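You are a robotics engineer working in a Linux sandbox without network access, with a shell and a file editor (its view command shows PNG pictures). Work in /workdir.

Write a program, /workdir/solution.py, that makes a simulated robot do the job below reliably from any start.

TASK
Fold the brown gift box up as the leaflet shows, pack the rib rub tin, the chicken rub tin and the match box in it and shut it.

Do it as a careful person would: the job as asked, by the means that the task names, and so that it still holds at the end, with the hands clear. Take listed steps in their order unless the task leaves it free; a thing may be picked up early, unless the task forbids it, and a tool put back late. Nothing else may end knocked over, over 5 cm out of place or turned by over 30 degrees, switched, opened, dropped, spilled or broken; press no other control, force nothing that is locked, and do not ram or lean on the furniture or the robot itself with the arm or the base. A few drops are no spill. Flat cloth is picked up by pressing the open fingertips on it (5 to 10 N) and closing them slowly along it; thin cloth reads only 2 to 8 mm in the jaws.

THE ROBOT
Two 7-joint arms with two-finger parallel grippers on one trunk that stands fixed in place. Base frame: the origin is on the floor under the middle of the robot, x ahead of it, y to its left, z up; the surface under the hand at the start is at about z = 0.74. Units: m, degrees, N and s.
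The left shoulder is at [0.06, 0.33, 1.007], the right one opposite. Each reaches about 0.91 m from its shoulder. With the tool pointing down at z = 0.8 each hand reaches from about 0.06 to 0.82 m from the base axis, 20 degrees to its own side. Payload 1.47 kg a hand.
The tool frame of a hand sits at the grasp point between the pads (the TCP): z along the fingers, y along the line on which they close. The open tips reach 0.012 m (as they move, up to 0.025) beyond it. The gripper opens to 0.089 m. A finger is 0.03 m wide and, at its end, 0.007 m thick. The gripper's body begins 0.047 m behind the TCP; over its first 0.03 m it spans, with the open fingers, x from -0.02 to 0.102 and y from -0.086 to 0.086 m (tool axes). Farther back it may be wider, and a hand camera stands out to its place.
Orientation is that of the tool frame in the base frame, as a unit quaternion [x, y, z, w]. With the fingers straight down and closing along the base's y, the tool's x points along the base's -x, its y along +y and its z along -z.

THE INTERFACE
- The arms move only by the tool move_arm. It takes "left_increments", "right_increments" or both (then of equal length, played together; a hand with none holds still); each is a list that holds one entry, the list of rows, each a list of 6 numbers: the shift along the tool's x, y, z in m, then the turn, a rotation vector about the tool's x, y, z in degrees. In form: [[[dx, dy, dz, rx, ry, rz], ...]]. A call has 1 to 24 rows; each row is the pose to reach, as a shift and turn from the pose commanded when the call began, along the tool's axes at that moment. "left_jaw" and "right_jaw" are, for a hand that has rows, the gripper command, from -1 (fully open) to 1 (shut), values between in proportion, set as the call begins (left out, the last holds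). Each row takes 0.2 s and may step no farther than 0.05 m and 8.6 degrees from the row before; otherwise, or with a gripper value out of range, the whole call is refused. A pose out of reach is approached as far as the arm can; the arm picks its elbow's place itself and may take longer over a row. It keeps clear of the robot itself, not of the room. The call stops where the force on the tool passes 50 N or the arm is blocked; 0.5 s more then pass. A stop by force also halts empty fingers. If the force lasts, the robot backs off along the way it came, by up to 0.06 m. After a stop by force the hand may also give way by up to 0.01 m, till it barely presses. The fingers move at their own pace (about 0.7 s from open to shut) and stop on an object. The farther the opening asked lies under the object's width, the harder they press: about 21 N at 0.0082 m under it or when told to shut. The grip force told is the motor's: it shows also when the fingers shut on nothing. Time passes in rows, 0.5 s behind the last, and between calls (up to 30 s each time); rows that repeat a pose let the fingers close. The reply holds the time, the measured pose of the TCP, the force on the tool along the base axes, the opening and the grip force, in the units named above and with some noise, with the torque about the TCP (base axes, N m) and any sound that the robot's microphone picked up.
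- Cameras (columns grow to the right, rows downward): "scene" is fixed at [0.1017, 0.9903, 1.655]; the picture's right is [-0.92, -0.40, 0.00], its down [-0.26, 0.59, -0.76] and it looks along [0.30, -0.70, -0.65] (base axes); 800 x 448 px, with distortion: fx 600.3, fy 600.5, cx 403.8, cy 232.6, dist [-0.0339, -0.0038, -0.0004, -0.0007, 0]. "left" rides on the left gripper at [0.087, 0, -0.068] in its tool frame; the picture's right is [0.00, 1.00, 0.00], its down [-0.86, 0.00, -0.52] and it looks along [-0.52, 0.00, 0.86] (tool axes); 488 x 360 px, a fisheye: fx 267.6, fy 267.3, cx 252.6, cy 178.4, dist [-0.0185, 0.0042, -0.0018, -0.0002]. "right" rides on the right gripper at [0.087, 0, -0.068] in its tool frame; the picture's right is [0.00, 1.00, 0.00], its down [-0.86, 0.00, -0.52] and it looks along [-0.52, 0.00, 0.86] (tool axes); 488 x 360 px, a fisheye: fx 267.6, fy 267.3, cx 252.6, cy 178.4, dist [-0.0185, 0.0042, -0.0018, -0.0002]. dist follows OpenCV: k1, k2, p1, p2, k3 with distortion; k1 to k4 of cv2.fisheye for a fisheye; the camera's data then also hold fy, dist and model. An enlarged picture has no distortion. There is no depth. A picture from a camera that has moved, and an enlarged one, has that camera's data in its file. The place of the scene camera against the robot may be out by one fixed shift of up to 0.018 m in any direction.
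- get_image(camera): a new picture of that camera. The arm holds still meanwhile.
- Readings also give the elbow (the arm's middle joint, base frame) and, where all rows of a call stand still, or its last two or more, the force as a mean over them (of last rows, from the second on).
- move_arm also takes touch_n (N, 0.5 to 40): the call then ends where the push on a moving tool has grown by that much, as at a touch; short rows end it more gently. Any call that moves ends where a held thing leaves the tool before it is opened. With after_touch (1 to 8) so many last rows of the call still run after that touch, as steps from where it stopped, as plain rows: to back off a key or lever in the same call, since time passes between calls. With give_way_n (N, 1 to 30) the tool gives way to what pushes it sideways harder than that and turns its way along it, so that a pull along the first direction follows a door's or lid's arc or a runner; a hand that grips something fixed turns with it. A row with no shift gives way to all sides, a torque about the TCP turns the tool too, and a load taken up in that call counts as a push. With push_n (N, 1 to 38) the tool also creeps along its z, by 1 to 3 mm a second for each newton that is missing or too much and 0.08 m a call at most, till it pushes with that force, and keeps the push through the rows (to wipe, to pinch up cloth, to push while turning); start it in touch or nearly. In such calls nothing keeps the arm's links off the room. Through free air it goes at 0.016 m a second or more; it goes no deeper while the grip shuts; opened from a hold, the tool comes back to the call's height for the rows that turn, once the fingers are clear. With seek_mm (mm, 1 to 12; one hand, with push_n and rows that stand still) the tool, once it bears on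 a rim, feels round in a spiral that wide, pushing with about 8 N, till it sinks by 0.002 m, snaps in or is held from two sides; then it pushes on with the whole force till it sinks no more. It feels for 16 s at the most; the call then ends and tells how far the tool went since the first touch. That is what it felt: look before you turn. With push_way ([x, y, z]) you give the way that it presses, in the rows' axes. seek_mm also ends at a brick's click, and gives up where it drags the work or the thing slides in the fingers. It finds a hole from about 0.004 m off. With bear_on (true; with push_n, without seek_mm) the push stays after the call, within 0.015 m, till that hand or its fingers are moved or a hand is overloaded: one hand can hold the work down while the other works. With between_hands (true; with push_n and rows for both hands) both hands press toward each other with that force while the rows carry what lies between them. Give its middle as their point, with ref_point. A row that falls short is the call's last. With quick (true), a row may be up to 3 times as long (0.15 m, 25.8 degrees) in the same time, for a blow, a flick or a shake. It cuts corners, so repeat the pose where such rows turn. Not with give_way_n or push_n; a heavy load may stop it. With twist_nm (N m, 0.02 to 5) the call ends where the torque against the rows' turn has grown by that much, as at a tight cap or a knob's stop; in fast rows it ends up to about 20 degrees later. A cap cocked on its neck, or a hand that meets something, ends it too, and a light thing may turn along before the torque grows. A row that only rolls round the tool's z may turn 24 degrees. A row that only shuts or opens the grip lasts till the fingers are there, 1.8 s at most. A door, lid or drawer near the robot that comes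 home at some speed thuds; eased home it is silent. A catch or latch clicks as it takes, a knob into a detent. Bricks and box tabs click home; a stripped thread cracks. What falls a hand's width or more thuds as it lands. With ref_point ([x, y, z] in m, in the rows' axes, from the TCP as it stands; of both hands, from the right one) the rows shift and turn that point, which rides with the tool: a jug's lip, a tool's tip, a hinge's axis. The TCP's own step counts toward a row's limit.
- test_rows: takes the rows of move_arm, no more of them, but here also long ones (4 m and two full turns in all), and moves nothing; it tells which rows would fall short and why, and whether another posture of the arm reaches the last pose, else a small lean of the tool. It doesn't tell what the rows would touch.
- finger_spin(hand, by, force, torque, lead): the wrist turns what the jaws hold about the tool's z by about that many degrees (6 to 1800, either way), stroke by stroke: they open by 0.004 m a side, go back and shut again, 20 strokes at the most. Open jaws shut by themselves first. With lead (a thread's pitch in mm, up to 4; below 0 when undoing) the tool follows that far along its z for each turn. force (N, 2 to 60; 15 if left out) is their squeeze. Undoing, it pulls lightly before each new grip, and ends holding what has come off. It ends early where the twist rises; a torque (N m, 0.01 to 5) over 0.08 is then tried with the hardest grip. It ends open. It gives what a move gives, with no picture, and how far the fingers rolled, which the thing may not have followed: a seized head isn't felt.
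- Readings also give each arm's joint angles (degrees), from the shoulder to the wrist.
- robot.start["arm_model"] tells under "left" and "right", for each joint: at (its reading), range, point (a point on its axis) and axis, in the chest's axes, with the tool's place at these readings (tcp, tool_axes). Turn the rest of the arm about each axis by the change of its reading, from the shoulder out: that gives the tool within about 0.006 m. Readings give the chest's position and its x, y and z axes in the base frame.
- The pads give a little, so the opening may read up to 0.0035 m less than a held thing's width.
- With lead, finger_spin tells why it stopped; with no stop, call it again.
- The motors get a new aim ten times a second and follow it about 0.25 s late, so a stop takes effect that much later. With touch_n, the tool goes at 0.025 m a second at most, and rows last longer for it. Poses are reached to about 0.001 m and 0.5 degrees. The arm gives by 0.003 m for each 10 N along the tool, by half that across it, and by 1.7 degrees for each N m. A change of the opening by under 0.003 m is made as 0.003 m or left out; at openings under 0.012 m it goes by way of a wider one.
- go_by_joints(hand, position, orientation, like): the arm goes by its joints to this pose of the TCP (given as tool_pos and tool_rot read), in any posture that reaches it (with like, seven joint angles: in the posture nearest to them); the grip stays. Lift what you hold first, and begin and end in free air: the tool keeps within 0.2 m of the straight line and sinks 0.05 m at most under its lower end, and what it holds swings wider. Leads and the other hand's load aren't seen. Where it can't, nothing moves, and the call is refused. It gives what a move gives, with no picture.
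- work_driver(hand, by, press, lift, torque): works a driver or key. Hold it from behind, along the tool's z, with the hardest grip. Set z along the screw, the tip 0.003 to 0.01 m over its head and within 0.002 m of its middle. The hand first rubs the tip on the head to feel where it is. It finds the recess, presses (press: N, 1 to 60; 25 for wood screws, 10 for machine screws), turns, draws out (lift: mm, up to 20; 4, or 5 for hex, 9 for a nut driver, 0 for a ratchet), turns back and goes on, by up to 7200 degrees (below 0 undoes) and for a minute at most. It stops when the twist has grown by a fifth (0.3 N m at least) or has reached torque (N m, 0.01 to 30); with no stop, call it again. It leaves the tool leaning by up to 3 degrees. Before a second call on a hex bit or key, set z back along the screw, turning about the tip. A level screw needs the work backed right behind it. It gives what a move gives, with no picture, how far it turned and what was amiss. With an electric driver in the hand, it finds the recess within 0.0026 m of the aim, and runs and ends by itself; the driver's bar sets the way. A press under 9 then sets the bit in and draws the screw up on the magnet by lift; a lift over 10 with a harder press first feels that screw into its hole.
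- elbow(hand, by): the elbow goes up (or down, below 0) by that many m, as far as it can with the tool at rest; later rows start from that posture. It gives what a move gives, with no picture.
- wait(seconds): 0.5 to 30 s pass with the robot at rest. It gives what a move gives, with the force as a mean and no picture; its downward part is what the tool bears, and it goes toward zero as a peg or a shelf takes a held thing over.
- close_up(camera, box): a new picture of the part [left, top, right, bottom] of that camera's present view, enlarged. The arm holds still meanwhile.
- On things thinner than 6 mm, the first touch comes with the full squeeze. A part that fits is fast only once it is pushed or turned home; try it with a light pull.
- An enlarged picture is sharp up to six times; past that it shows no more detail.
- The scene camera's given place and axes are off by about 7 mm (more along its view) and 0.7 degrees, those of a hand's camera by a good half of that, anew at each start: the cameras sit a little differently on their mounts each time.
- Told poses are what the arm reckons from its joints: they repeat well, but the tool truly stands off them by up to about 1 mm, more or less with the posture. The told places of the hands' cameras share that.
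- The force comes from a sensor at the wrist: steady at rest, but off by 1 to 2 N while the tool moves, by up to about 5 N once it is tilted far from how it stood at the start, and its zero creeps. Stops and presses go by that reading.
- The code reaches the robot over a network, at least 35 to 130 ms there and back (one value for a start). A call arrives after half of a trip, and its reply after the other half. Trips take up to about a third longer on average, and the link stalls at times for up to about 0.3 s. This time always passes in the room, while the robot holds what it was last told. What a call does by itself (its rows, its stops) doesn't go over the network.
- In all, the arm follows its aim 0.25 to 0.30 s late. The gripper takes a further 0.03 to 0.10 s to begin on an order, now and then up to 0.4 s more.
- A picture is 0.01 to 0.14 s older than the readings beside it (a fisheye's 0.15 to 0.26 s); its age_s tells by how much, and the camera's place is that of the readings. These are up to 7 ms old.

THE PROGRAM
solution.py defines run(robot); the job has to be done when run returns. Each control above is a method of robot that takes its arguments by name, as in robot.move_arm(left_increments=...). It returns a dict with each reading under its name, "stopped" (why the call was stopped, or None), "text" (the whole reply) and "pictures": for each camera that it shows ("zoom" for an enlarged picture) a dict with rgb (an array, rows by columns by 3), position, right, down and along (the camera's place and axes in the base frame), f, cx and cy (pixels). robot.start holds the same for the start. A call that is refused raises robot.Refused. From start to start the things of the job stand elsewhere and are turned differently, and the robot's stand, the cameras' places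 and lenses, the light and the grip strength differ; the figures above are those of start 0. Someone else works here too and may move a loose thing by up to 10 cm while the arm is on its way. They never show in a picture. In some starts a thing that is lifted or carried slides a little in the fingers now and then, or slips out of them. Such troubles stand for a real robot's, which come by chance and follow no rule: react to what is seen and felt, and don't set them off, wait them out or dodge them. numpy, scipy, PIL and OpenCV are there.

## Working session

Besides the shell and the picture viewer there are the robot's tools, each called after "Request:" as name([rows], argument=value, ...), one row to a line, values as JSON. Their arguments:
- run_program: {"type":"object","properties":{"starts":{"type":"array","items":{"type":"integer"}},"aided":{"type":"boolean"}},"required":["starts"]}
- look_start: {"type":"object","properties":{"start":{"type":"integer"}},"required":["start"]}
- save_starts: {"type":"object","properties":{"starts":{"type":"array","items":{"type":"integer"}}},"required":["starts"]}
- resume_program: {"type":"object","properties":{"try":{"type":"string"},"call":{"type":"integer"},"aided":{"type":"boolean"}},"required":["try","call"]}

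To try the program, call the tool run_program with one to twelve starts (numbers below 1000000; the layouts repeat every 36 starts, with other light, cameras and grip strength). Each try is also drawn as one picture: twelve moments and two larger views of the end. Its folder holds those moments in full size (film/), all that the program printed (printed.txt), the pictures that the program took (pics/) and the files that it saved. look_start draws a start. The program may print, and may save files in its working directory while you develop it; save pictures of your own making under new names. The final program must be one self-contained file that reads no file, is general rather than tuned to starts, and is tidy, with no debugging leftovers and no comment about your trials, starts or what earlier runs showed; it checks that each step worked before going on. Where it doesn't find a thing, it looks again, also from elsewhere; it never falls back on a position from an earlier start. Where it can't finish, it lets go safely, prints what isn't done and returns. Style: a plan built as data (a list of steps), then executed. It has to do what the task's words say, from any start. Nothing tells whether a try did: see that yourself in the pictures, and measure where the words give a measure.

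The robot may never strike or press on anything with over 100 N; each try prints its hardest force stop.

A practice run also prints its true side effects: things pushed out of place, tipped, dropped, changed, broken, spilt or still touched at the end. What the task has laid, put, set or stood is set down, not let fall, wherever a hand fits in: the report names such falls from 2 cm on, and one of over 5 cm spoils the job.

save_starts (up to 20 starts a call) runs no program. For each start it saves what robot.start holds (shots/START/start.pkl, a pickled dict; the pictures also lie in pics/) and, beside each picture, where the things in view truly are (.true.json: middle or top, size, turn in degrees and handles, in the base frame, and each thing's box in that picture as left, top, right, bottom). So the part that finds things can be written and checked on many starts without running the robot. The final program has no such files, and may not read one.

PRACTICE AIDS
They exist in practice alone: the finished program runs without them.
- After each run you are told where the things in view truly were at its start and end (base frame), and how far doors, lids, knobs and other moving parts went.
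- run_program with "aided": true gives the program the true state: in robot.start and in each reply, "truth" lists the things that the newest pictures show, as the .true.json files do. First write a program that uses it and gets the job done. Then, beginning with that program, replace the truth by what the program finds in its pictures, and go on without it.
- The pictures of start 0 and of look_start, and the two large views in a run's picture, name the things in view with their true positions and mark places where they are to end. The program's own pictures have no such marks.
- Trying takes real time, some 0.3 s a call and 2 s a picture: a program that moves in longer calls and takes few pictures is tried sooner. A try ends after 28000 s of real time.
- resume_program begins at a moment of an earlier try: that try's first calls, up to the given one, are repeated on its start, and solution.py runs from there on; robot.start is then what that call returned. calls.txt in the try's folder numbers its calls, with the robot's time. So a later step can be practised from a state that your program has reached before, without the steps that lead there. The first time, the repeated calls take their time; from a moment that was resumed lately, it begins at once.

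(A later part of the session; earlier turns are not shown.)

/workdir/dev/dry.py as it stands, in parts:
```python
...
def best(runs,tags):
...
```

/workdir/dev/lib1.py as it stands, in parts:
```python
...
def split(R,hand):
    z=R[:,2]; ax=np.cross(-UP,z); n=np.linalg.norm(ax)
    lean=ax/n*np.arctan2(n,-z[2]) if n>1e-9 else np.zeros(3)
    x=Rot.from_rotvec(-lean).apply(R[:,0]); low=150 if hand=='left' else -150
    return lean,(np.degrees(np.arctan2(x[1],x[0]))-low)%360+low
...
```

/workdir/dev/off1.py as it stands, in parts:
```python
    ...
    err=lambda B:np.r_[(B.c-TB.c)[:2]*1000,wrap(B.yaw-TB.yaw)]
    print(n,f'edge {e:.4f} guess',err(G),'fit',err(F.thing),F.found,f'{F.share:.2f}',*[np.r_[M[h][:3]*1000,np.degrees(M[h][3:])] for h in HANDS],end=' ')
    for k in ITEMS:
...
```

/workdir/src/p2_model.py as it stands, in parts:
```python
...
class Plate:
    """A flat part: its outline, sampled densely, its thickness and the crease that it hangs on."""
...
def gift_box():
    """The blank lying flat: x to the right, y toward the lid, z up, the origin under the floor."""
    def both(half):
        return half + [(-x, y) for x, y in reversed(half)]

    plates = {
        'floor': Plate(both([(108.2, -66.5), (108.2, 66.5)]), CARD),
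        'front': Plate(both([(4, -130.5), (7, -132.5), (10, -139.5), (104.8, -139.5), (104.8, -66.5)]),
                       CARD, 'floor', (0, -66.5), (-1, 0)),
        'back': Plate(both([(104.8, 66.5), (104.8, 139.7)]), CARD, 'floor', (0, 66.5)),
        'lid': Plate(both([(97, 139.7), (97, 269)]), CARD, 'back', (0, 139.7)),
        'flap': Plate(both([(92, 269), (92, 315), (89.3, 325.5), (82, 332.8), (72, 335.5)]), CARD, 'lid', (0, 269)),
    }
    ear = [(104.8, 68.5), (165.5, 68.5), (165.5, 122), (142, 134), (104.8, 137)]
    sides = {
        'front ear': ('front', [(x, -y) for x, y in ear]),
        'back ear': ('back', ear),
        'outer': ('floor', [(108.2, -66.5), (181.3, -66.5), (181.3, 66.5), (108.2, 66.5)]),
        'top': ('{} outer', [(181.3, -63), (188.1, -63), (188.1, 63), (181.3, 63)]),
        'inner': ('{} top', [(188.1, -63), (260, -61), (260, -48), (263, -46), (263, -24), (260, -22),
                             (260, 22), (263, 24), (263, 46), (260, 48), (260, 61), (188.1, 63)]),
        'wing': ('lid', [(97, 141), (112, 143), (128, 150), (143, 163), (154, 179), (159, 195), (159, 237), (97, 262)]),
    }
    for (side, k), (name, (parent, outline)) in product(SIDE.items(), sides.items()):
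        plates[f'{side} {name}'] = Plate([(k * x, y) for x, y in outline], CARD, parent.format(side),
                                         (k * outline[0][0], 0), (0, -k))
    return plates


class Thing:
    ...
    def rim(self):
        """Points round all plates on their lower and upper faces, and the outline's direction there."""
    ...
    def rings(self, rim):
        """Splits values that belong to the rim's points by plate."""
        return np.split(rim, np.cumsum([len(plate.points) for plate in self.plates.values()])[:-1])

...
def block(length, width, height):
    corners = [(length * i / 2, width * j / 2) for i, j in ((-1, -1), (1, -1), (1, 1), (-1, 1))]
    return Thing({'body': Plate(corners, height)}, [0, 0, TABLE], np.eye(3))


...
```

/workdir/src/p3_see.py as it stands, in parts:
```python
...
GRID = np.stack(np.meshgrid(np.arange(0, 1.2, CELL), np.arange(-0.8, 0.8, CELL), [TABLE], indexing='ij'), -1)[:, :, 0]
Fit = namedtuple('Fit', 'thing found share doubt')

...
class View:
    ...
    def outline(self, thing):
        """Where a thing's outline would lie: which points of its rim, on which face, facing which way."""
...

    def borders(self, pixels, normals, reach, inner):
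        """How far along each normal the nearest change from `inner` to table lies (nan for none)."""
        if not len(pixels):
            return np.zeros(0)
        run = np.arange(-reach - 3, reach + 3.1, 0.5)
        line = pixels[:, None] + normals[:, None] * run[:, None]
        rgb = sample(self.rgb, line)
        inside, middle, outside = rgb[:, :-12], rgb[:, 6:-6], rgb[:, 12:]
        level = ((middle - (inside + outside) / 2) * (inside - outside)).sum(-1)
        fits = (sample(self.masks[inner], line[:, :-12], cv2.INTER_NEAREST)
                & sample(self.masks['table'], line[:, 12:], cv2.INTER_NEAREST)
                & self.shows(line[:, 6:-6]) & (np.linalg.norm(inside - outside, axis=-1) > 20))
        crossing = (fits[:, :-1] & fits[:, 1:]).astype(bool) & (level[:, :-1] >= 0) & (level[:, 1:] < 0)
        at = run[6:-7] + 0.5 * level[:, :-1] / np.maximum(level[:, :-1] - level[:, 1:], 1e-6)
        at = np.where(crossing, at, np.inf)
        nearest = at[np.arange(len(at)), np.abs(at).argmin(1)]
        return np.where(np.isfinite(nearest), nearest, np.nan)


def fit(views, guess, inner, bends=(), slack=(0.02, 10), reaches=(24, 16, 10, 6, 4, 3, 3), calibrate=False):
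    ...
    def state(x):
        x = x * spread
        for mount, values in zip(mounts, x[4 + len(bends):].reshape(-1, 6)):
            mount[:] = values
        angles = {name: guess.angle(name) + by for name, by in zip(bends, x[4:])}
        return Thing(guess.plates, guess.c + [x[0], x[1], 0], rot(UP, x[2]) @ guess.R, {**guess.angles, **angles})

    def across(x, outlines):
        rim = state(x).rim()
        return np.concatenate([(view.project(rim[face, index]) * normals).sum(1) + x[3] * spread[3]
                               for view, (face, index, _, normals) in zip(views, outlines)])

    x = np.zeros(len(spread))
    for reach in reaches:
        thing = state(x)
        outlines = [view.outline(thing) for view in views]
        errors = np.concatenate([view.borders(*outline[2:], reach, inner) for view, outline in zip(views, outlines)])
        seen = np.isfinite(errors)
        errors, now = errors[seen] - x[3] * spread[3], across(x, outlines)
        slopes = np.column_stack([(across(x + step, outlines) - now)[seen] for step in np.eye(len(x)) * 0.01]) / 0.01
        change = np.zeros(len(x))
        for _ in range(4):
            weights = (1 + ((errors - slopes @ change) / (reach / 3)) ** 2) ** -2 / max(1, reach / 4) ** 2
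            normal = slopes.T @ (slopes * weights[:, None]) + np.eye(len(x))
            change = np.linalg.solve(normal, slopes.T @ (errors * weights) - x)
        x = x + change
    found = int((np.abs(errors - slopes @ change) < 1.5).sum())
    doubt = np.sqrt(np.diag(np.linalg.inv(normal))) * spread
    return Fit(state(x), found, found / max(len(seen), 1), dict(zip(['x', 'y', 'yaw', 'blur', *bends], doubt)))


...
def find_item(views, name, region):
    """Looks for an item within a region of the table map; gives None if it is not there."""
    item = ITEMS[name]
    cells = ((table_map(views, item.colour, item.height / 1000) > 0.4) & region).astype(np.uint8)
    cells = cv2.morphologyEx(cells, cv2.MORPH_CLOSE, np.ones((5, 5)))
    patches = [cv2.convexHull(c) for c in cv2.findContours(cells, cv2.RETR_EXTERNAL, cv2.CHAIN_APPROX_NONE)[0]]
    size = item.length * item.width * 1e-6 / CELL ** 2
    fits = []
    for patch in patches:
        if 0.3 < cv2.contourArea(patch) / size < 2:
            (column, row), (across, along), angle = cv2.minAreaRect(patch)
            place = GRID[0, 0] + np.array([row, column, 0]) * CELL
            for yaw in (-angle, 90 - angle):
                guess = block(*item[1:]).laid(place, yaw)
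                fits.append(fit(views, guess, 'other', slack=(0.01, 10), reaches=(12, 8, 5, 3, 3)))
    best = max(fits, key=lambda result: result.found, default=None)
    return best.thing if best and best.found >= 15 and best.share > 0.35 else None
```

```bash
cd /workdir; python3 - <<'E'
import json
seen=set()
for r in ('029_start12','028_start12','024_start12','023_start12'):
    for l in open(f'runs/{r}/log.jsonl'):
        d=json.loads(l); s=d['r'].get('stopped')
        if s and s[20:60] not in seen: seen.add(s[20:60]); print(r,d['tag'],'|',s)
        if d['tag']=='seat' and 'x' not in seen: seen.add('x'); print([l for l in d['r']['text'].split('\n') if not l.startswith(('left_','right_'))]); print(list(d['r']))
E
grep -h -i "force stop" -r runs/*/printed.txt | head -3
python3 - <<'E'
import re
s=open('/workdir/src/p2_model.py').read()
s=s.replace("[(104.8, 68.5), (165.5, 68.5), (165.5, 122), (142, 134), (104.8, 137)]","[(104.8, 68.5), (166.8, 68.5), (166.8, 121), (142, 134.3), (104.8, 137.2)]")
s=s.replace("""[(188.1, -63), (260, -61), (260, -48), (263, -46), (263, -24), (260, -22),
                             (260, 22), (263, 24), (263, 46), (260, 48), (260, 61), (188.1, 63)]""","""[(188.1, -63.3), (259.2, -60.8), (259.2, -48), (260.7, -46), (260.7, -24), (259.2, -22),
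                             (259.2, 22), (260.7, 24), (260.7, 46), (259.2, 48), (259.2, 60.8), (188.1, 63.3)]""")
s=s.replace("[(97, 141), (112, 143), (128, 150), (143, 163), (154, 179), (159, 195), (159, 237), (97, 262)]","""[(97, 141), (106, 142.5), (119, 148.7), (131, 158), (143, 171), (158, 193),
                         (160.4, 200), (160.4, 238.7), (97, 262.8)]""")
s=s.replace("[(108.2, -66.5), (181.3, -66.5), (181.3, 66.5), (108.2, 66.5)]","[(108.2, -67.3), (181.3, -67.3), (181.3, 67.3), (108.2, 67.3)]")
s=s.replace("[(181.3, -63), (188.1, -63), (188.1, 63), (181.3, 63)]","[(181.3, -63.7), (188.1, -63.7), (188.1, 63.7), (181.3, 63.7)]")
s=s.replace("[(4, -130.5), (7, -132.5), (10, -139.5),","[(4, -129.5), (8, -132.5), (11, -139.5),")
s=s.replace("Plate(corners, height)}","Plate(corners, height, axis=(0, 1))}")
open('/workdir/src/p2_model.py','w').write(s)
s=open('/workdir/src/p3_see.py').read()
s=s.replace("""    found = int((np.abs(errors - slopes @ change) < 1.5).sum())
    doubt = np.sqrt(np.diag(np.linalg.inv(normal))) * spread
    return Fit(state(x), found, found / max(len(seen), 1), dict(zip(['x', 'y', 'yaw', 'blur', *bends], doubt)))
""","""    thing = state(x)
    found = int((np.abs(errors - slopes @ change) < 1.5).sum())
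    wrong = sum(view.bare(thing).sum() for view in views)
    doubt = np.sqrt(np.diag(np.linalg.inv(normal))) * spread
    return Fit(thing, found, int(wrong), dict(zip(['x', 'y', 'yaw', 'blur', *bends], doubt)))
""")
s=s.replace("Fit = namedtuple('Fit', 'thing found share doubt')","""

class Fit(namedtuple('Fit', 'thing found wrong doubt')):
    \"\"\"A thing fitted to pictures: how many points of its outline were found, how many lie on bare table.\"\"\"

    @property
    def score(self):
        return self.found - 3 * self.wrong

    def sound(self, least):
        return self.found >= least and self.wrong < 0.2 * self.found""")
s=s.replace("""    def borders(self""","""    def bare(self, thing, name=None):
        \"\"\"For the points of a thing's outline, or of one plate's part of it, whether the table shows inside.\"\"\"
        _, index, pixels, normals = self.outline(thing)
        if name:
            mine = np.isin(index, dict(zip(thing.plates, thing.rings(np.arange(thing.rim().shape[1]))))[name])
            pixels, normals = pixels[mine], normals[mine]
        column, row = np.round(pixels - 3 * normals).astype(int).T
        return self.masks['table'][row, column] > 0

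    def borders(self""")
s=s.replace("""    best = max(fits, key=lambda result: result.found, default=None)
    return best.thing if best and best.found >= 15 and best.share > 0.35 else None""","""    best = max(fits, key=lambda result: result.score, default=None)
    return best.thing if best and best.sound(15) else None""")
open('/workdir/src/p3_see.py','w').write(s)
E
sed -i "s/f'{F.share:.2f}'/F.wrong/" dev/off1.py; python3 dev/off1.py | cut -c1-230
```

```text
['time: 244.5', "left joints allow a turn about the tool's z of: [250.0, -190.0]", 'chest position: [-0.0003, -0.0001, 1.007]', 'chest axes: [[1.0, 0.0, 0.0003], [0.0, 1.0, 0.0], [-0.0003, 0.0, 1.0]]', 'heard: click, click']
['stopped', 'text', 'time', 'left_tool_pos', 'left_tool_rot', 'left_contact_force', 'left_mean force', 'left_torque', 'left_opening', 'left_grip_force', 'left_joint angles', 'left_elbow', 'right_tool_pos', 'right_tool_rot', 'right_contact_force', 'right_mean force', 'right_torque', 'right_opening', 'right_grip_force', 'right_joint angles', 'right_elbow']
029_start12 set | stopped in row 5 (left hand): the force on the tool changed by as much as was asked; the commanded pose now lies on the row's line, as far along as the tool got
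029_start12 set | stopped in row 5 (right hand): the force on the tool changed by as much as was asked; the commanded pose now lies on the row's line, as far along as the tool got
029_start12 lid down | stopped in row 4 (left hand): the held thing left the tool; the commanded pose is now the measured one
024_start12 roll | stopped in row 1 (right hand): the held thing left the tool; the commanded pose is now the measured one
023_start12 to ear | stopped in row 5 (right hand): the force on the tool passed its limit at 50 N (the readings are from after the stop); the commanded pose is now the measured one
0 edge 0.2709 guess [-3.  -6.   0.2] fit [ 0.5 -0.4 -0.1] 1664 0 [-1.8  3.   7.5  0.5 -0.4  0.2] [-3.1 -0.5 -8.8  0.1 -0.1  0. ] [ 0.4 -0.5 -0.1] [ 0.9 -0.6  0.5] [ 0.1 -0.4  0.4] 0.9 0.2 0.4s
2 edge 0.3211 guess [ 0.6  0.5 -2.8] fit [-1.   0.3 -0. ] 1594 0 [ 1.2  4.   0.  -0.2  0.1  0. ] [ 1.9 -1.6  3.7 -0.4  0.4 -0.1] [-0.2  3.5 -0. ] [-3.4  3.  -0.1] [-0.6 -1.   0.3] 0.9 0.2 0.4s
3 edge 0.3207 guess [ 1.7 -5.   2. ] fit [0.2 0.5 0.1] 1547 0 [2.1 1.  5.6 0.1 0.3 0.1] [ 0.6  3.5 -6.1 -0.3 -0.   0.1] [0.9 1.2 0.6] [0.3 3.3 0.5] [-0.9  0.5 -0.3] 1.0 0.2 0.4s
10 edge 0.3708 guess [ 4.4 -0.2  0.6] fit [0.5 0.8 0.3] 1530 0 [ 4.6 -1.   5.5 -0.2 -0.2  0.2] [ 4.6 -3.3  1.9 -0.1  0.3 -0.3] [ 3.4  1.8 -0.1] [0.6 2.  0.5] [-0.7 -1.3 -0.3] 0.9 0.2 0.4s
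18 edge 0.3718 guess [ 2.1  1.8 -1.3] fit [ 1.  -0.1 -0. ] 1480 2 [ 3.9  1.3  4.9 -0.6 -0.7  0.8] [-0.7 -1.8 -5.4  0.   0.   0. ] [ 1.2 -0.  -0.5] [-2.8 -1.2  0.4] [-0.5 -0.7  0.8] 0.9 0.2 0.4s
19 edge 0.4199 guess [ 3.  -4.4 -1.1] fit [-0.8  0.2  0.1] 1499 0 [ 5.7 -1.3  3.5  0.3 -0.6  0.4] [-0.1 -3.5  5.1  0.1 -0.2 -0. ] [-0.2  0.1 -0.2] [-0.5  0.1 -0.3] [-2.5 -2.5  0.1] 0.9 0.2 0.4s
23 edge 0.2224 guess [ 1.  -3.8 -1.7] fit [0.3 1.  0.2] 1881 0 [ 0.6 -0.3  3.7 -0.  -0.2 -0.3] [ 1.1 -2.1 -0.1 -0.1 -0.1 -0.5] [3.4 3.1 0.1] [-0.1  2.8 -0.1] [-0.2 -0.5  0.8] 0.9 0.2 0.4s
28 edge 0.2204 guess [-2.4 -5.1  0.9] fit [-0.3  0.2 -0. ] 1762 0 [ 0.4 -1.3  7.5  0.3 -0.  -0.4] [-0.8  1.7 -6.7 -0.2  0.2  0. ] [-0.4 -0.2 -0.5] [ 0.3 -0.  -0.2] [ 0.4 -0.9 -0.4] 0.9 0.2 0.5s
29 edge 0.2218 guess [ 0.6 -3.9  0.4] fit [ 0.5 -0.5  0.1] 1610 0 [ 4.8  0.9 -6.2  0.6  0.1 -0.6] [-0.3 -0.8  2.7 -0.1 -0.1  0.1] [1.2 0.7 0.1] [0.8 0.4 0.2] [ 1.  -2.7  0.3] 0.8 0.2 0.4s
30 edge 0.2192 guess [ 3.2  0.9 -2.3] fit [-0.9 -0.5  0.2] 1736 0 [ 4.8  2.8  7.7  0.1 -0.2  0.3] [-2.1 -4.4  1.4  0.1  0.2 -0.3] [ 0.6 -0.9  0.3] [ 0.2 -1.7  0.2] [-2.6  0.8  0.5] 0.9 0.2 0.4s
33 edge 0.3712 guess [0.8 0.5 0.2] fit [ 1.1  0.5 -0.2] 1398 0 [-3.5 -2.   4.4  0.4 -0.4  0.3] [ 0.  -2.4  0.2 -0.1  0.1  0.2] [-0.8  1.5 -0.7] [-1.7 -0.6 -0.1] [-0.6 -0.9  0.7] 1.0 0.2 0.5s
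34 edge 0.2202 guess [-0.7 -3.9  0.5] fit [-0.2 -0.   0. ] 1614 0 [ 1.1 -0.2 -3.8 -0.3 -0.1  0. ] [-1.8  3.8 -9.3  0.2 -0.2  0.1] [ 0.  -0.1  0.2] [-0.4 -0.1 -0.3] [-0.5  0.9 -0.4] 1.0 0.2 0.4s
```

```bash
cd /workdir; ls; ls src dev; wc -l src/* dev/*.py; cat src/p1_base.py src/p2_model.py
```

```text
dev
pics
runs
shots
solution.py
src
start0
dev:
arm.py
clear.py
d1.py
d2.py
dry.py
e1.py
e10.py
e11.py
e12.py
e13.py
e14.py
e2.py
e3.py
e4.py
e5.py
e6.py
e7.py
e8.py
e9.py
geo.py
j1.py
j2.py
j3.py
lib0.py
lib1.py
lib2.py
model.py
mont.py
off1.py
rect.py
s1.py
s2.py
t1.py
t2.py
tops.py

src:
p1_base.py
p2_model.py
p3_see.py
   105 src/p1_base.py
   137 src/p2_model.py
   227 src/p3_see.py
    24 dev/arm.py
    53 dev/clear.py
     5 dev/d1.py
     8 dev/d2.py
    85 dev/dry.py
    37 dev/e1.py
    34 dev/e10.py
    27 dev/e11.py
    27 dev/e12.py
    27 dev/e13.py
    14 dev/e14.py
    23 dev/e2.py
    20 dev/e3.py
    31 dev/e4.py
    30 dev/e5.py
    19 dev/e6.py
    42 dev/e7.py
    27 dev/e8.py
    39 dev/e9.py
    19 dev/geo.py
   126 dev/j1.py
   173 dev/j2.py
    60 dev/j3.py
    78 dev/lib0.py
   113 dev/lib1.py
   101 dev/lib2.py
    50 dev/model.py
    20 dev/mont.py
    32 dev/off1.py
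    25 dev/rect.py
    59 dev/s1.py
   109 dev/s2.py
     8 dev/t1.py
     7 dev/t2.py
    15 dev/tops.py
  2036 total
"""Folds the gift box as its leaflet shows, packs the two tins and the match box in it and shuts it.

The work is the list PLAN at the end of this file. Places in the room are in metres in the robot's
base frame; places on the box are in millimetres in the frame of its floor; angles are in degrees.
"""
from collections import namedtuple
from itertools import product

import cv2
import numpy as np
from scipy.spatial.transform import Rotation

TABLE = 0.74
UP = np.array([0.0, 0.0, 1.0])
HANDS = ('left', 'right')
SIDE = {'left': -1, 'right': 1}
OTHER = {'left': 'right', 'right': 'left'}
WIDE = 0.0889


class Failed(Exception):
    """A step did not come out as it should."""


def require(condition, otherwise):
    if not condition:
        raise Failed(otherwise)


# ---------------------------------------------------------------- geometry

def sin(angle):
    return np.sin(np.radians(angle))


def cos(angle):
    return np.cos(np.radians(angle))


def wrap(angle, period=360):
    return (angle + period / 2) % period - period / 2


def unit(vector):
    vector = np.asarray(vector, float)
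    return vector / np.linalg.norm(vector)


def rot(axis, angle):
    return cv2.Rodrigues(unit(axis) * np.radians(angle))[0]


def pointing(z, x):
    """The tool's axes with the fingers along z and the camera on the side of x."""
    z = unit(z)
    x = unit(x - z * (z @ x))
    return np.column_stack([x, np.cross(z, x), z])


def down(bearing):
    """Fingers straight down, the camera at this bearing from them."""
    return pointing(-UP, np.array([cos(bearing), sin(bearing), 0]))


def steps(first, last, size):
    return np.linspace(first, last, int(np.ceil(abs(last - first) / size)) + 1)[1:]


def tween(keys, counts):
    """Values that lead from key to key, so many of them for each stretch."""
    keys = np.array(keys, float)
    return [a + (b - a) * i / n for a, b, n in zip(keys, keys[1:], counts) for i in range(1, n + 1)]


class Pose(namedtuple('Pose', 'p R')):
    """Place and axes of a tool."""

    def shifted(self, by):
        return Pose(self.p + np.asarray(by), self.R)

    def back(self, by):
        return self.shifted(-by * self.R[:, 2])

    def at_least(self, height):
        return self.shifted(UP * max(0, TABLE + height - self.p[2]))

    def toward(self, other, share):
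        turn = Rotation.from_matrix(self.R.T @ other.R).as_rotvec()
        return Pose(self.p + (other.p - self.p) * share, self.R @ cv2.Rodrigues(turn * share)[0])

    def gap(self, other):
        turn = Rotation.from_matrix(self.R.T @ other.R).magnitude()
        return np.linalg.norm(other.p - self.p), np.degrees(turn)


def tip(point, R, opening=0.0, aside=0.0):
    """The pose that puts the fingertips' middle, or a spot aside of it along tool y, at a point."""
    swing = (opening / 2 - 0.009) / 0.055
    beyond = 0.055 * np.sqrt(1 - swing ** 2) - 0.0299
    return Pose(point - R @ np.array([0, aside, beyond]), R)


def pad(point, R, opening, way, behind=0.0):
    """The pose that puts the pad's end of the finger lying toward `way` at a point."""
    return tip(point, R, opening, np.sign(R[:, 1] @ way) * (opening / 2 + behind))


# ---------------------------------------------------------------- the things

class Plate:
    """A flat part: its outline, sampled densely, its thickness and the crease that it hangs on."""

    def __init__(self, outline, thickness, parent=None, crease=(0, 0), axis=(1, 0)):
        self.outline = np.array(outline, float) / 1000
        self.thickness = thickness / 1000
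        self.parent = parent
        self.crease = np.array([*crease, thickness / 2]) / 1000
        self.axis = np.array([*axis, 0.0])
        points, tangents = [], []
        for a, b in zip(self.outline, np.roll(self.outline, -1, axis=0)):
            count = int(np.linalg.norm(b - a) / 0.007) + 1
            points += [[*(a + (b - a) * (i + 0.5) / count), 0] for i in range(count)]
            tangents += [[*unit(b - a), 0]] * count
        self.points, self.tangents = np.array(points), np.array(tangents)


CARD = 2.8


def gift_box():
    """The blank lying flat: x to the right, y toward the lid, z up, the origin under the floor."""
    def both(half):
        return half + [(-x, y) for x, y in reversed(half)]

    plates = {
        'floor': Plate(both([(108.2, -66.5), (108.2, 66.5)]), CARD),
        'front': Plate(both([(4, -129.5), (8, -132.5), (11, -139.5), (104.8, -139.5), (104.8, -66.5)]),
                       CARD, 'floor', (0, -66.5), (-1, 0)),
        'back': Plate(both([(104.8, 66.5), (104.8, 139.7)]), CARD, 'floor', (0, 66.5)),
        'lid': Plate(both([(97, 139.7), (97, 269)]), CARD, 'back', (0, 139.7)),
        'flap': Plate(both([(92, 269), (92, 315), (89.3, 325.5), (82, 332.8), (72, 335.5)]), CARD, 'lid', (0, 269)),
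    }
    ear = [(104.8, 68.5), (166.8, 68.5), (166.8, 121), (142, 134.3), (104.8, 137.2)]
    sides = {
        'front ear': ('front', [(x, -y) for x, y in ear]),
        'back ear': ('back', ear),
        'outer': ('floor', [(108.2, -67.3), (181.3, -67.3), (181.3, 67.3), (108.2, 67.3)]),
        'top': ('{} outer', [(181.3, -63.7), (188.1, -63.7), (188.1, 63.7), (181.3, 63.7)]),
        'inner': ('{} top', [(188.1, -63.3), (259.2, -60.8), (259.2, -48), (260.7, -46), (260.7, -24), (259.2, -22),
                             (259.2, 22), (260.7, 24), (260.7, 46), (259.2, 48), (259.2, 60.8), (188.1, 63.3)]),
        'wing': ('lid', [(97, 141), (106, 142.5), (119, 148.7), (131, 158), (143, 171), (158, 193),
                         (160.4, 200), (160.4, 238.7), (97, 262.8)]),
    }
    for (side, k), (name, (parent, outline)) in product(SIDE.items(), sides.items()):
        plates[f'{side} {name}'] = Plate([(k * x, y) for x, y in outline], CARD, parent.format(side),
                                         (k * outline[0][0], 0), (0, -k))
    return plates


class Thing:
    """Plates joined by creases: where the first one lies and how far each crease is bent."""

    def __init__(self, plates, c, R, angles=()):
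        self.plates, self.c, self.R, self.angles = plates, np.array(c, float), R, dict(angles)
        self.frames = {}

    @property
    def yaw(self):
        return np.degrees(np.arctan2(self.R[1, 0], self.R[0, 0]))

    def angle(self, name):
        return self.angles.get(name, 0)

    def bent(self, angles=(), **more):
        return Thing(self.plates, self.c, self.R, {**self.angles, **dict(angles), **more})

    def moved(self, by):
        return Thing(self.plates, self.c + by, self.R, self.angles)

    def laid(self, place, yaw):
        """The same thing, level on the table."""
        return Thing(self.plates, [place[0], place[1], TABLE], rot(UP, yaw), self.angles)

    def swung(self, point, axis, angle):
        turn, pivot = rot(self.V(*axis), angle), self.P(*point)
        return Thing(self.plates, pivot + turn @ (self.c - pivot), turn @ self.R, self.angles)

    def grounded(self):
        return self.moved(UP * (TABLE - self.rim()[0][:, 2].min()))

    def frame(self, name):
        if name is None:
            return self.R, self.c
        if name not in self.frames:
            plate = self.plates[name]
            R, c = self.frame(plate.parent)
            turn = rot(plate.axis, self.angle(name))
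            self.frames[name] = R @ turn, c + R @ (plate.crease - turn @ plate.crease)
        return self.frames[name]

    def P(self, x, y, z=CARD / 2, on=None):
        """A point of a plate, given in millimetres as on the flat blank, in the room."""
        R, c = self.frame(on)
        return c + R @ np.array([x, y, z]) / 1000

    def V(self, x, y, z, on=None):
        """A direction that rides on a plate, in the room."""
        return self.frame(on)[0] @ np.array([x, y, z], float)

    def local(self, point):
        return self.R.T @ (point - self.c) * 1000

    def rim(self):
        """Points round all plates on their lower and upper faces, and the outline's direction there."""
        parts = []
        for name, plate in self.plates.items():
            R, c = self.frame(name)
            lower = plate.points @ R.T + c
            parts.append([lower, lower + R[:, 2] * plate.thickness, plate.tangents @ R.T])
        return np.concatenate(parts, axis=1)

    def rings(self, rim):
        """Splits values that belong to the rim's points by plate."""
        return np.split(rim, np.cumsum([len(plate.points) for plate in self.plates.values()])[:-1])

    def pinch(self, on, x, y, inward, camera):
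        """The pose that holds a plate by its faces, with the fingertips at (x, y)."""
        return tip(self.P(x, y, on=on), pointing(self.V(*inward, 0, on), self.V(*camera, 0, on)), 0.003)


def block(length, width, height):
    corners = [(length * i / 2, width * j / 2) for i, j in ((-1, -1), (1, -1), (1, 1), (-1, 1))]
    return Thing({'body': Plate(corners, height, axis=(0, 1))}, [0, 0, TABLE], np.eye(3))


BLANK = Thing(gift_box(), [0, 0, TABLE], np.eye(3))
Item = namedtuple('Item', 'colour length width height')
ITEMS = {
    'rib rub tin': Item('red', 94, 54, 16),
    'chicken rub tin': Item('yellow', 94, 54, 16),
    'match box': Item('blue', 110, 46, 16),
}
```

```bash
cd /workdir; cat src/p3_see.py
```

```text
# ---------------------------------------------------------------- seeing

# Colours as logarithms of red and of blue over green, counted from the table's colour.
TONES = {'table': (0, 0), 'card': (0.53, -0.25), 'red': (1.0, -0.05), 'yellow': (0.5, -0.68),
         'blue': (0.02, 0.41), 'grey': (0.38, -0.03), 'green': (0.15, -0.6)}
CELL = 0.004
GRID = np.stack(np.meshgrid(np.arange(0, 1.2, CELL), np.arange(-0.8, 0.8, CELL), [TABLE], indexing='ij'), -1)[:, :, 0]


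class Fit(namedtuple('Fit', 'thing found wrong doubt')):
    """A thing fitted to pictures: how many points of its outline were found, how many lie on bare table."""

    @property
    def score(self):
        return self.found - 3 * self.wrong

    def sound(self, least):
        return self.found >= least and self.wrong < 0.2 * self.found


def sample(image, pixels, how=cv2.INTER_LINEAR):
    return cv2.remap(image, pixels.astype(np.float32), None, how)


def cell_of(points):
    """Points of the room as (column, row) of the table map."""
    return np.round((points - GRID[0, 0])[..., 1::-1] / CELL).astype(np.int32)


def footprint(thing, margin=0.0):
    """The cells of the table map that a thing covers, grown by a margin."""
    cells = np.zeros(GRID.shape[:2], np.uint8)
    for ring in thing.rings(cell_of(thing.rim()[0])):
        cv2.fillPoly(cells, [ring], 1)
    return clearance(cells) <= margin


def clearance(cells):
    """For each cell of the table map, how far the nearest of the given cells is."""
    return cv2.distanceTransform((cells == 0).astype(np.uint8), cv2.DIST_L2, 5) * CELL


class View:
    """A picture from a hand's fisheye camera."""

    def __init__(self, hand, picture, mount):
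        self.hand, self.picture, self.mount = hand, picture, mount
        self.rgb = cv2.GaussianBlur(picture['rgb'].astype(np.float32), (0, 0), 0.6)
        logs = np.log(self.rgb + 4)
        tone = logs[..., ::2] - logs[..., 1:2]
        teal = (np.abs(tone - (-0.38, 0.03)) < 0.18).all(-1) & (self.rgb[..., 1] > 50)
        tone -= np.median(tone[teal], axis=0) if teal.sum() > 2000 else (-0.38, 0.03)
        offs = {name: np.linalg.norm(tone - centre, axis=-1) for name, centre in TONES.items()}
        nearest = np.minimum.reduce(list(offs.values()))
        lit = self.rgb.max(-1) > 30
        self.masks = {name: ((off == nearest) & (off < 0.3) & lit).astype(np.uint8) for name, off in offs.items()}
        self.masks['other'] = 1 - self.masks['table']

    def camera(self):
        """The camera's place and axes, corrected for how it sits on its mount."""
        axes = np.column_stack([self.picture[axis] for axis in ('right', 'down', 'along')])
        return self.picture['position'] + axes @ self.mount[:3], axes @ cv2.Rodrigues(self.mount[3:])[0]

    def project(self, points):
        eye, axes = self.camera()
        ray = (points - eye) @ axes
        radius = np.hypot(ray[..., 0], ray[..., 1]) + 1e-12
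        angle = np.minimum(np.arctan2(radius, ray[..., 2]), 1.6)
        angle = angle * np.polyval([*self.picture['dist'][::-1], 1], angle ** 2)
        focus = np.array([self.picture['f'], self.picture['fy']])
        return ray[..., :2] * (angle / radius)[..., None] * focus + (self.picture['cx'], self.picture['cy'])

    def shows(self, pixels):
        return ((pixels > 4) & (pixels < np.array(self.rgb.shape[1::-1]) - 5)).all(-1)

    def outline(self, thing):
        """Where a thing's outline would lie: which points of its rim, on which face, facing which way."""
        lower, upper, tangents = thing.rim()
        faces = np.array([self.project(lower), self.project(upper)])
        cover = np.zeros(self.rgb.shape[:2], np.uint8)
        for face in faces:
            for ring in thing.rings(np.round(face * 16).astype(np.int32)):
                cv2.fillPoly(cover, [ring], 1, shift=4)
        along = self.project(lower + tangents * 1e-3) - faces[0]
        normals = along[:, ::-1] * (1, -1) / (np.linalg.norm(along, axis=1, keepdims=True) + 1e-9)
        index, normals = np.tile(np.arange(len(lower)), 2), np.vstack([normals, -normals])
        face = (((faces[1] - faces[0])[index] * normals).sum(1) > 0).astype(int)
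        pixels = faces[face, index]
        probes = pixels[:, None] + normals[:, None] * np.array([-3, 2.5, 4])[:, None]
        keep = (sample(cover, probes, cv2.INTER_NEAREST) == (1, 0, 0)).all(1) & self.shows(pixels)
        return face[keep], index[keep], pixels[keep], normals[keep]

    def bare(self, thing, name=None):
        """For the points of a thing's outline, or of one plate's part of it, whether the table shows inside."""
        _, index, pixels, normals = self.outline(thing)
        if name:
            mine = np.isin(index, dict(zip(thing.plates, thing.rings(np.arange(thing.rim().shape[1]))))[name])
            pixels, normals = pixels[mine], normals[mine]
        column, row = np.round(pixels - 3 * normals).astype(int).T
        return self.masks['table'][row, column] > 0

    def borders(self, pixels, normals, reach, inner):
        """How far along each normal the nearest change from `inner` to table lies (nan for none)."""
        if not len(pixels):
            return np.zeros(0)
        run = np.arange(-reach - 3, reach + 3.1, 0.5)
        line = pixels[:, None] + normals[:, None] * run[:, None]
        rgb = sample(self.rgb, line)
        inside, middle, outside = rgb[:, :-12], rgb[:, 6:-6], rgb[:, 12:]
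        level = ((middle - (inside + outside) / 2) * (inside - outside)).sum(-1)
        fits = (sample(self.masks[inner], line[:, :-12], cv2.INTER_NEAREST)
                & sample(self.masks['table'], line[:, 12:], cv2.INTER_NEAREST)
                & self.shows(line[:, 6:-6]) & (np.linalg.norm(inside - outside, axis=-1) > 20))
        crossing = (fits[:, :-1] & fits[:, 1:]).astype(bool) & (level[:, :-1] >= 0) & (level[:, 1:] < 0)
        at = run[6:-7] + 0.5 * level[:, :-1] / np.maximum(level[:, :-1] - level[:, 1:], 1e-6)
        at = np.where(crossing, at, np.inf)
        nearest = at[np.arange(len(at)), np.abs(at).argmin(1)]
        return np.where(np.isfinite(nearest), nearest, np.nan)


def fit(views, guess, inner, bends=(), slack=(0.02, 10), reaches=(24, 16, 10, 6, 4, 3, 3), calibrate=False):
    """Moves and bends a thing until its outline lies on the borders with the table in the views.

    `slack` says how far it may have shifted and turned, `bends` how far each crease may be off.
    With `calibrate` the cameras' places on their mounts are adjusted too.
    """
    bends = dict(bends)
    mounts = list({view.hand: view.mount for view in views}.values()) if calibrate else []
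    spread = np.array([slack[0], slack[0], slack[1], 0.5, *bends.values(), *([0.004] * 3 + [0.008] * 3) * len(mounts)])

    def state(x):
        x = x * spread
        for mount, values in zip(mounts, x[4 + len(bends):].reshape(-1, 6)):
            mount[:] = values
        angles = {name: guess.angle(name) + by for name, by in zip(bends, x[4:])}
        return Thing(guess.plates, guess.c + [x[0], x[1], 0], rot(UP, x[2]) @ guess.R, {**guess.angles, **angles})

    def across(x, outlines):
        rim = state(x).rim()
        return np.concatenate([(view.project(rim[face, index]) * normals).sum(1) + x[3] * spread[3]
                               for view, (face, index, _, normals) in zip(views, outlines)])

    x = np.zeros(len(spread))
    for reach in reaches:
        thing = state(x)
        outlines = [view.outline(thing) for view in views]
        errors = np.concatenate([view.borders(*outline[2:], reach, inner) for view, outline in zip(views, outlines)])
        seen = np.isfinite(errors)
        errors, now = errors[seen] - x[3] * spread[3], across(x, outlines)
        slopes = np.column_stack([(across(x + step, outlines) - now)[seen] for step in np.eye(len(x)) * 0.01]) / 0.01
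        change = np.zeros(len(x))
        for _ in range(4):
            weights = (1 + ((errors - slopes @ change) / (reach / 3)) ** 2) ** -2 / max(1, reach / 4) ** 2
            normal = slopes.T @ (slopes * weights[:, None]) + np.eye(len(x))
            change = np.linalg.solve(normal, slopes.T @ (errors * weights) - x)
        x = x + change
    thing = state(x)
    found = int((np.abs(errors - slopes @ change) < 1.5).sum())
    wrong = sum(view.bare(thing).sum() for view in views)
    doubt = np.sqrt(np.diag(np.linalg.inv(normal))) * spread
    return Fit(thing, found, int(wrong), dict(zip(['x', 'y', 'yaw', 'blur', *bends], doubt)))


def table_map(views, colour, height=0.0):
    """For each cell of the table, in what share of the views that see it plainly it has this colour."""
    votes, voters = np.zeros(GRID.shape[:2]), np.zeros(GRID.shape[:2])
    for view in views:
        pixels = view.project(GRID + UP * height)
        plain = sum(mask for name, mask in view.masks.items() if name not in ('grey', 'other'))
        nearness = np.linalg.norm(GRID - view.camera()[0], axis=-1) ** -3
        votes += sample(view.masks[colour], pixels, cv2.INTER_NEAREST) * nearness
        voters += sample(plain, pixels, cv2.INTER_NEAREST) * nearness
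    return votes / np.maximum(voters, 1e-6)


def find_edge(views):
    """The x of the table's near edge."""
    table = cv2.medianBlur((table_map(views, 'table') > 0.5).astype(np.uint8), 5)[:, np.abs(GRID[0, :, 1]) < 0.55]
    require(table.any(0).mean() > 0.3, 'the table is not in view')
    edge = np.percentile(table.argmax(0)[table.any(0)], 30) * CELL
    found = []
    for view in views:
        if view.camera()[0][0] > edge + 0.05:
            line = np.array([(edge, y, TABLE) for y in np.arange(-0.4, 0.4, 0.005)])
            pixels = view.project(line)
            inward = (view.project(line + (0.001, 0, 0)) - pixels) / 0.001
            scale = np.linalg.norm(inward, axis=1)
            found += list(edge + view.borders(pixels, inward / scale[:, None], 8, 'other') / scale)
    require(np.isfinite(found).sum() > 20, "the table's edge is not in view")
    return float(np.nanmedian(found))


def find_blank(views, edge):
    """Searches the whole table for the flat blank."""
    score = (table_map(views, 'card') - table_map(views, 'table')) * (GRID[..., 0] > edge)
    score = cv2.resize(score.astype(np.float32), None, fx=0.5, fy=0.5, interpolation=cv2.INTER_AREA)
    middle = GRID[GRID.shape[0] // 2, GRID.shape[1] // 2]
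    best = []
    for yaw in range(0, 360, 5):
        flat = BLANK.laid(middle, yaw)
        pattern = (2.0 * footprint(flat) - footprint(flat, 0.03))[::2, ::2]
        match = cv2.filter2D(score, -1, pattern.astype(np.float32), borderType=cv2.BORDER_CONSTANT)
        row, column = np.unravel_index(match.argmax(), match.shape)
        best.append((match.max(), yaw, GRID[2 * row, 2 * column]))
    _, yaw, place = max(best, key=lambda entry: entry[0])
    return BLANK.laid(place, yaw)


def find_item(views, name, region):
    """Looks for an item within a region of the table map; gives None if it is not there."""
    item = ITEMS[name]
    cells = ((table_map(views, item.colour, item.height / 1000) > 0.4) & region).astype(np.uint8)
    cells = cv2.morphologyEx(cells, cv2.MORPH_CLOSE, np.ones((5, 5)))
    patches = [cv2.convexHull(c) for c in cv2.findContours(cells, cv2.RETR_EXTERNAL, cv2.CHAIN_APPROX_NONE)[0]]
    size = item.length * item.width * 1e-6 / CELL ** 2
    fits = []
    for patch in patches:
        if 0.3 < cv2.contourArea(patch) / size < 2:
            (column, row), (across, along), angle = cv2.minAreaRect(patch)
            place = GRID[0, 0] + np.array([row, column, 0]) * CELL
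            for yaw in (-angle, 90 - angle):
                guess = block(*item[1:]).laid(place, yaw)
                fits.append(fit(views, guess, 'other', slack=(0.01, 10), reaches=(12, 8, 5, 3, 3)))
    best = max(fits, key=lambda result: result.score, default=None)
    return best.thing if best and best.sound(15) else None
```

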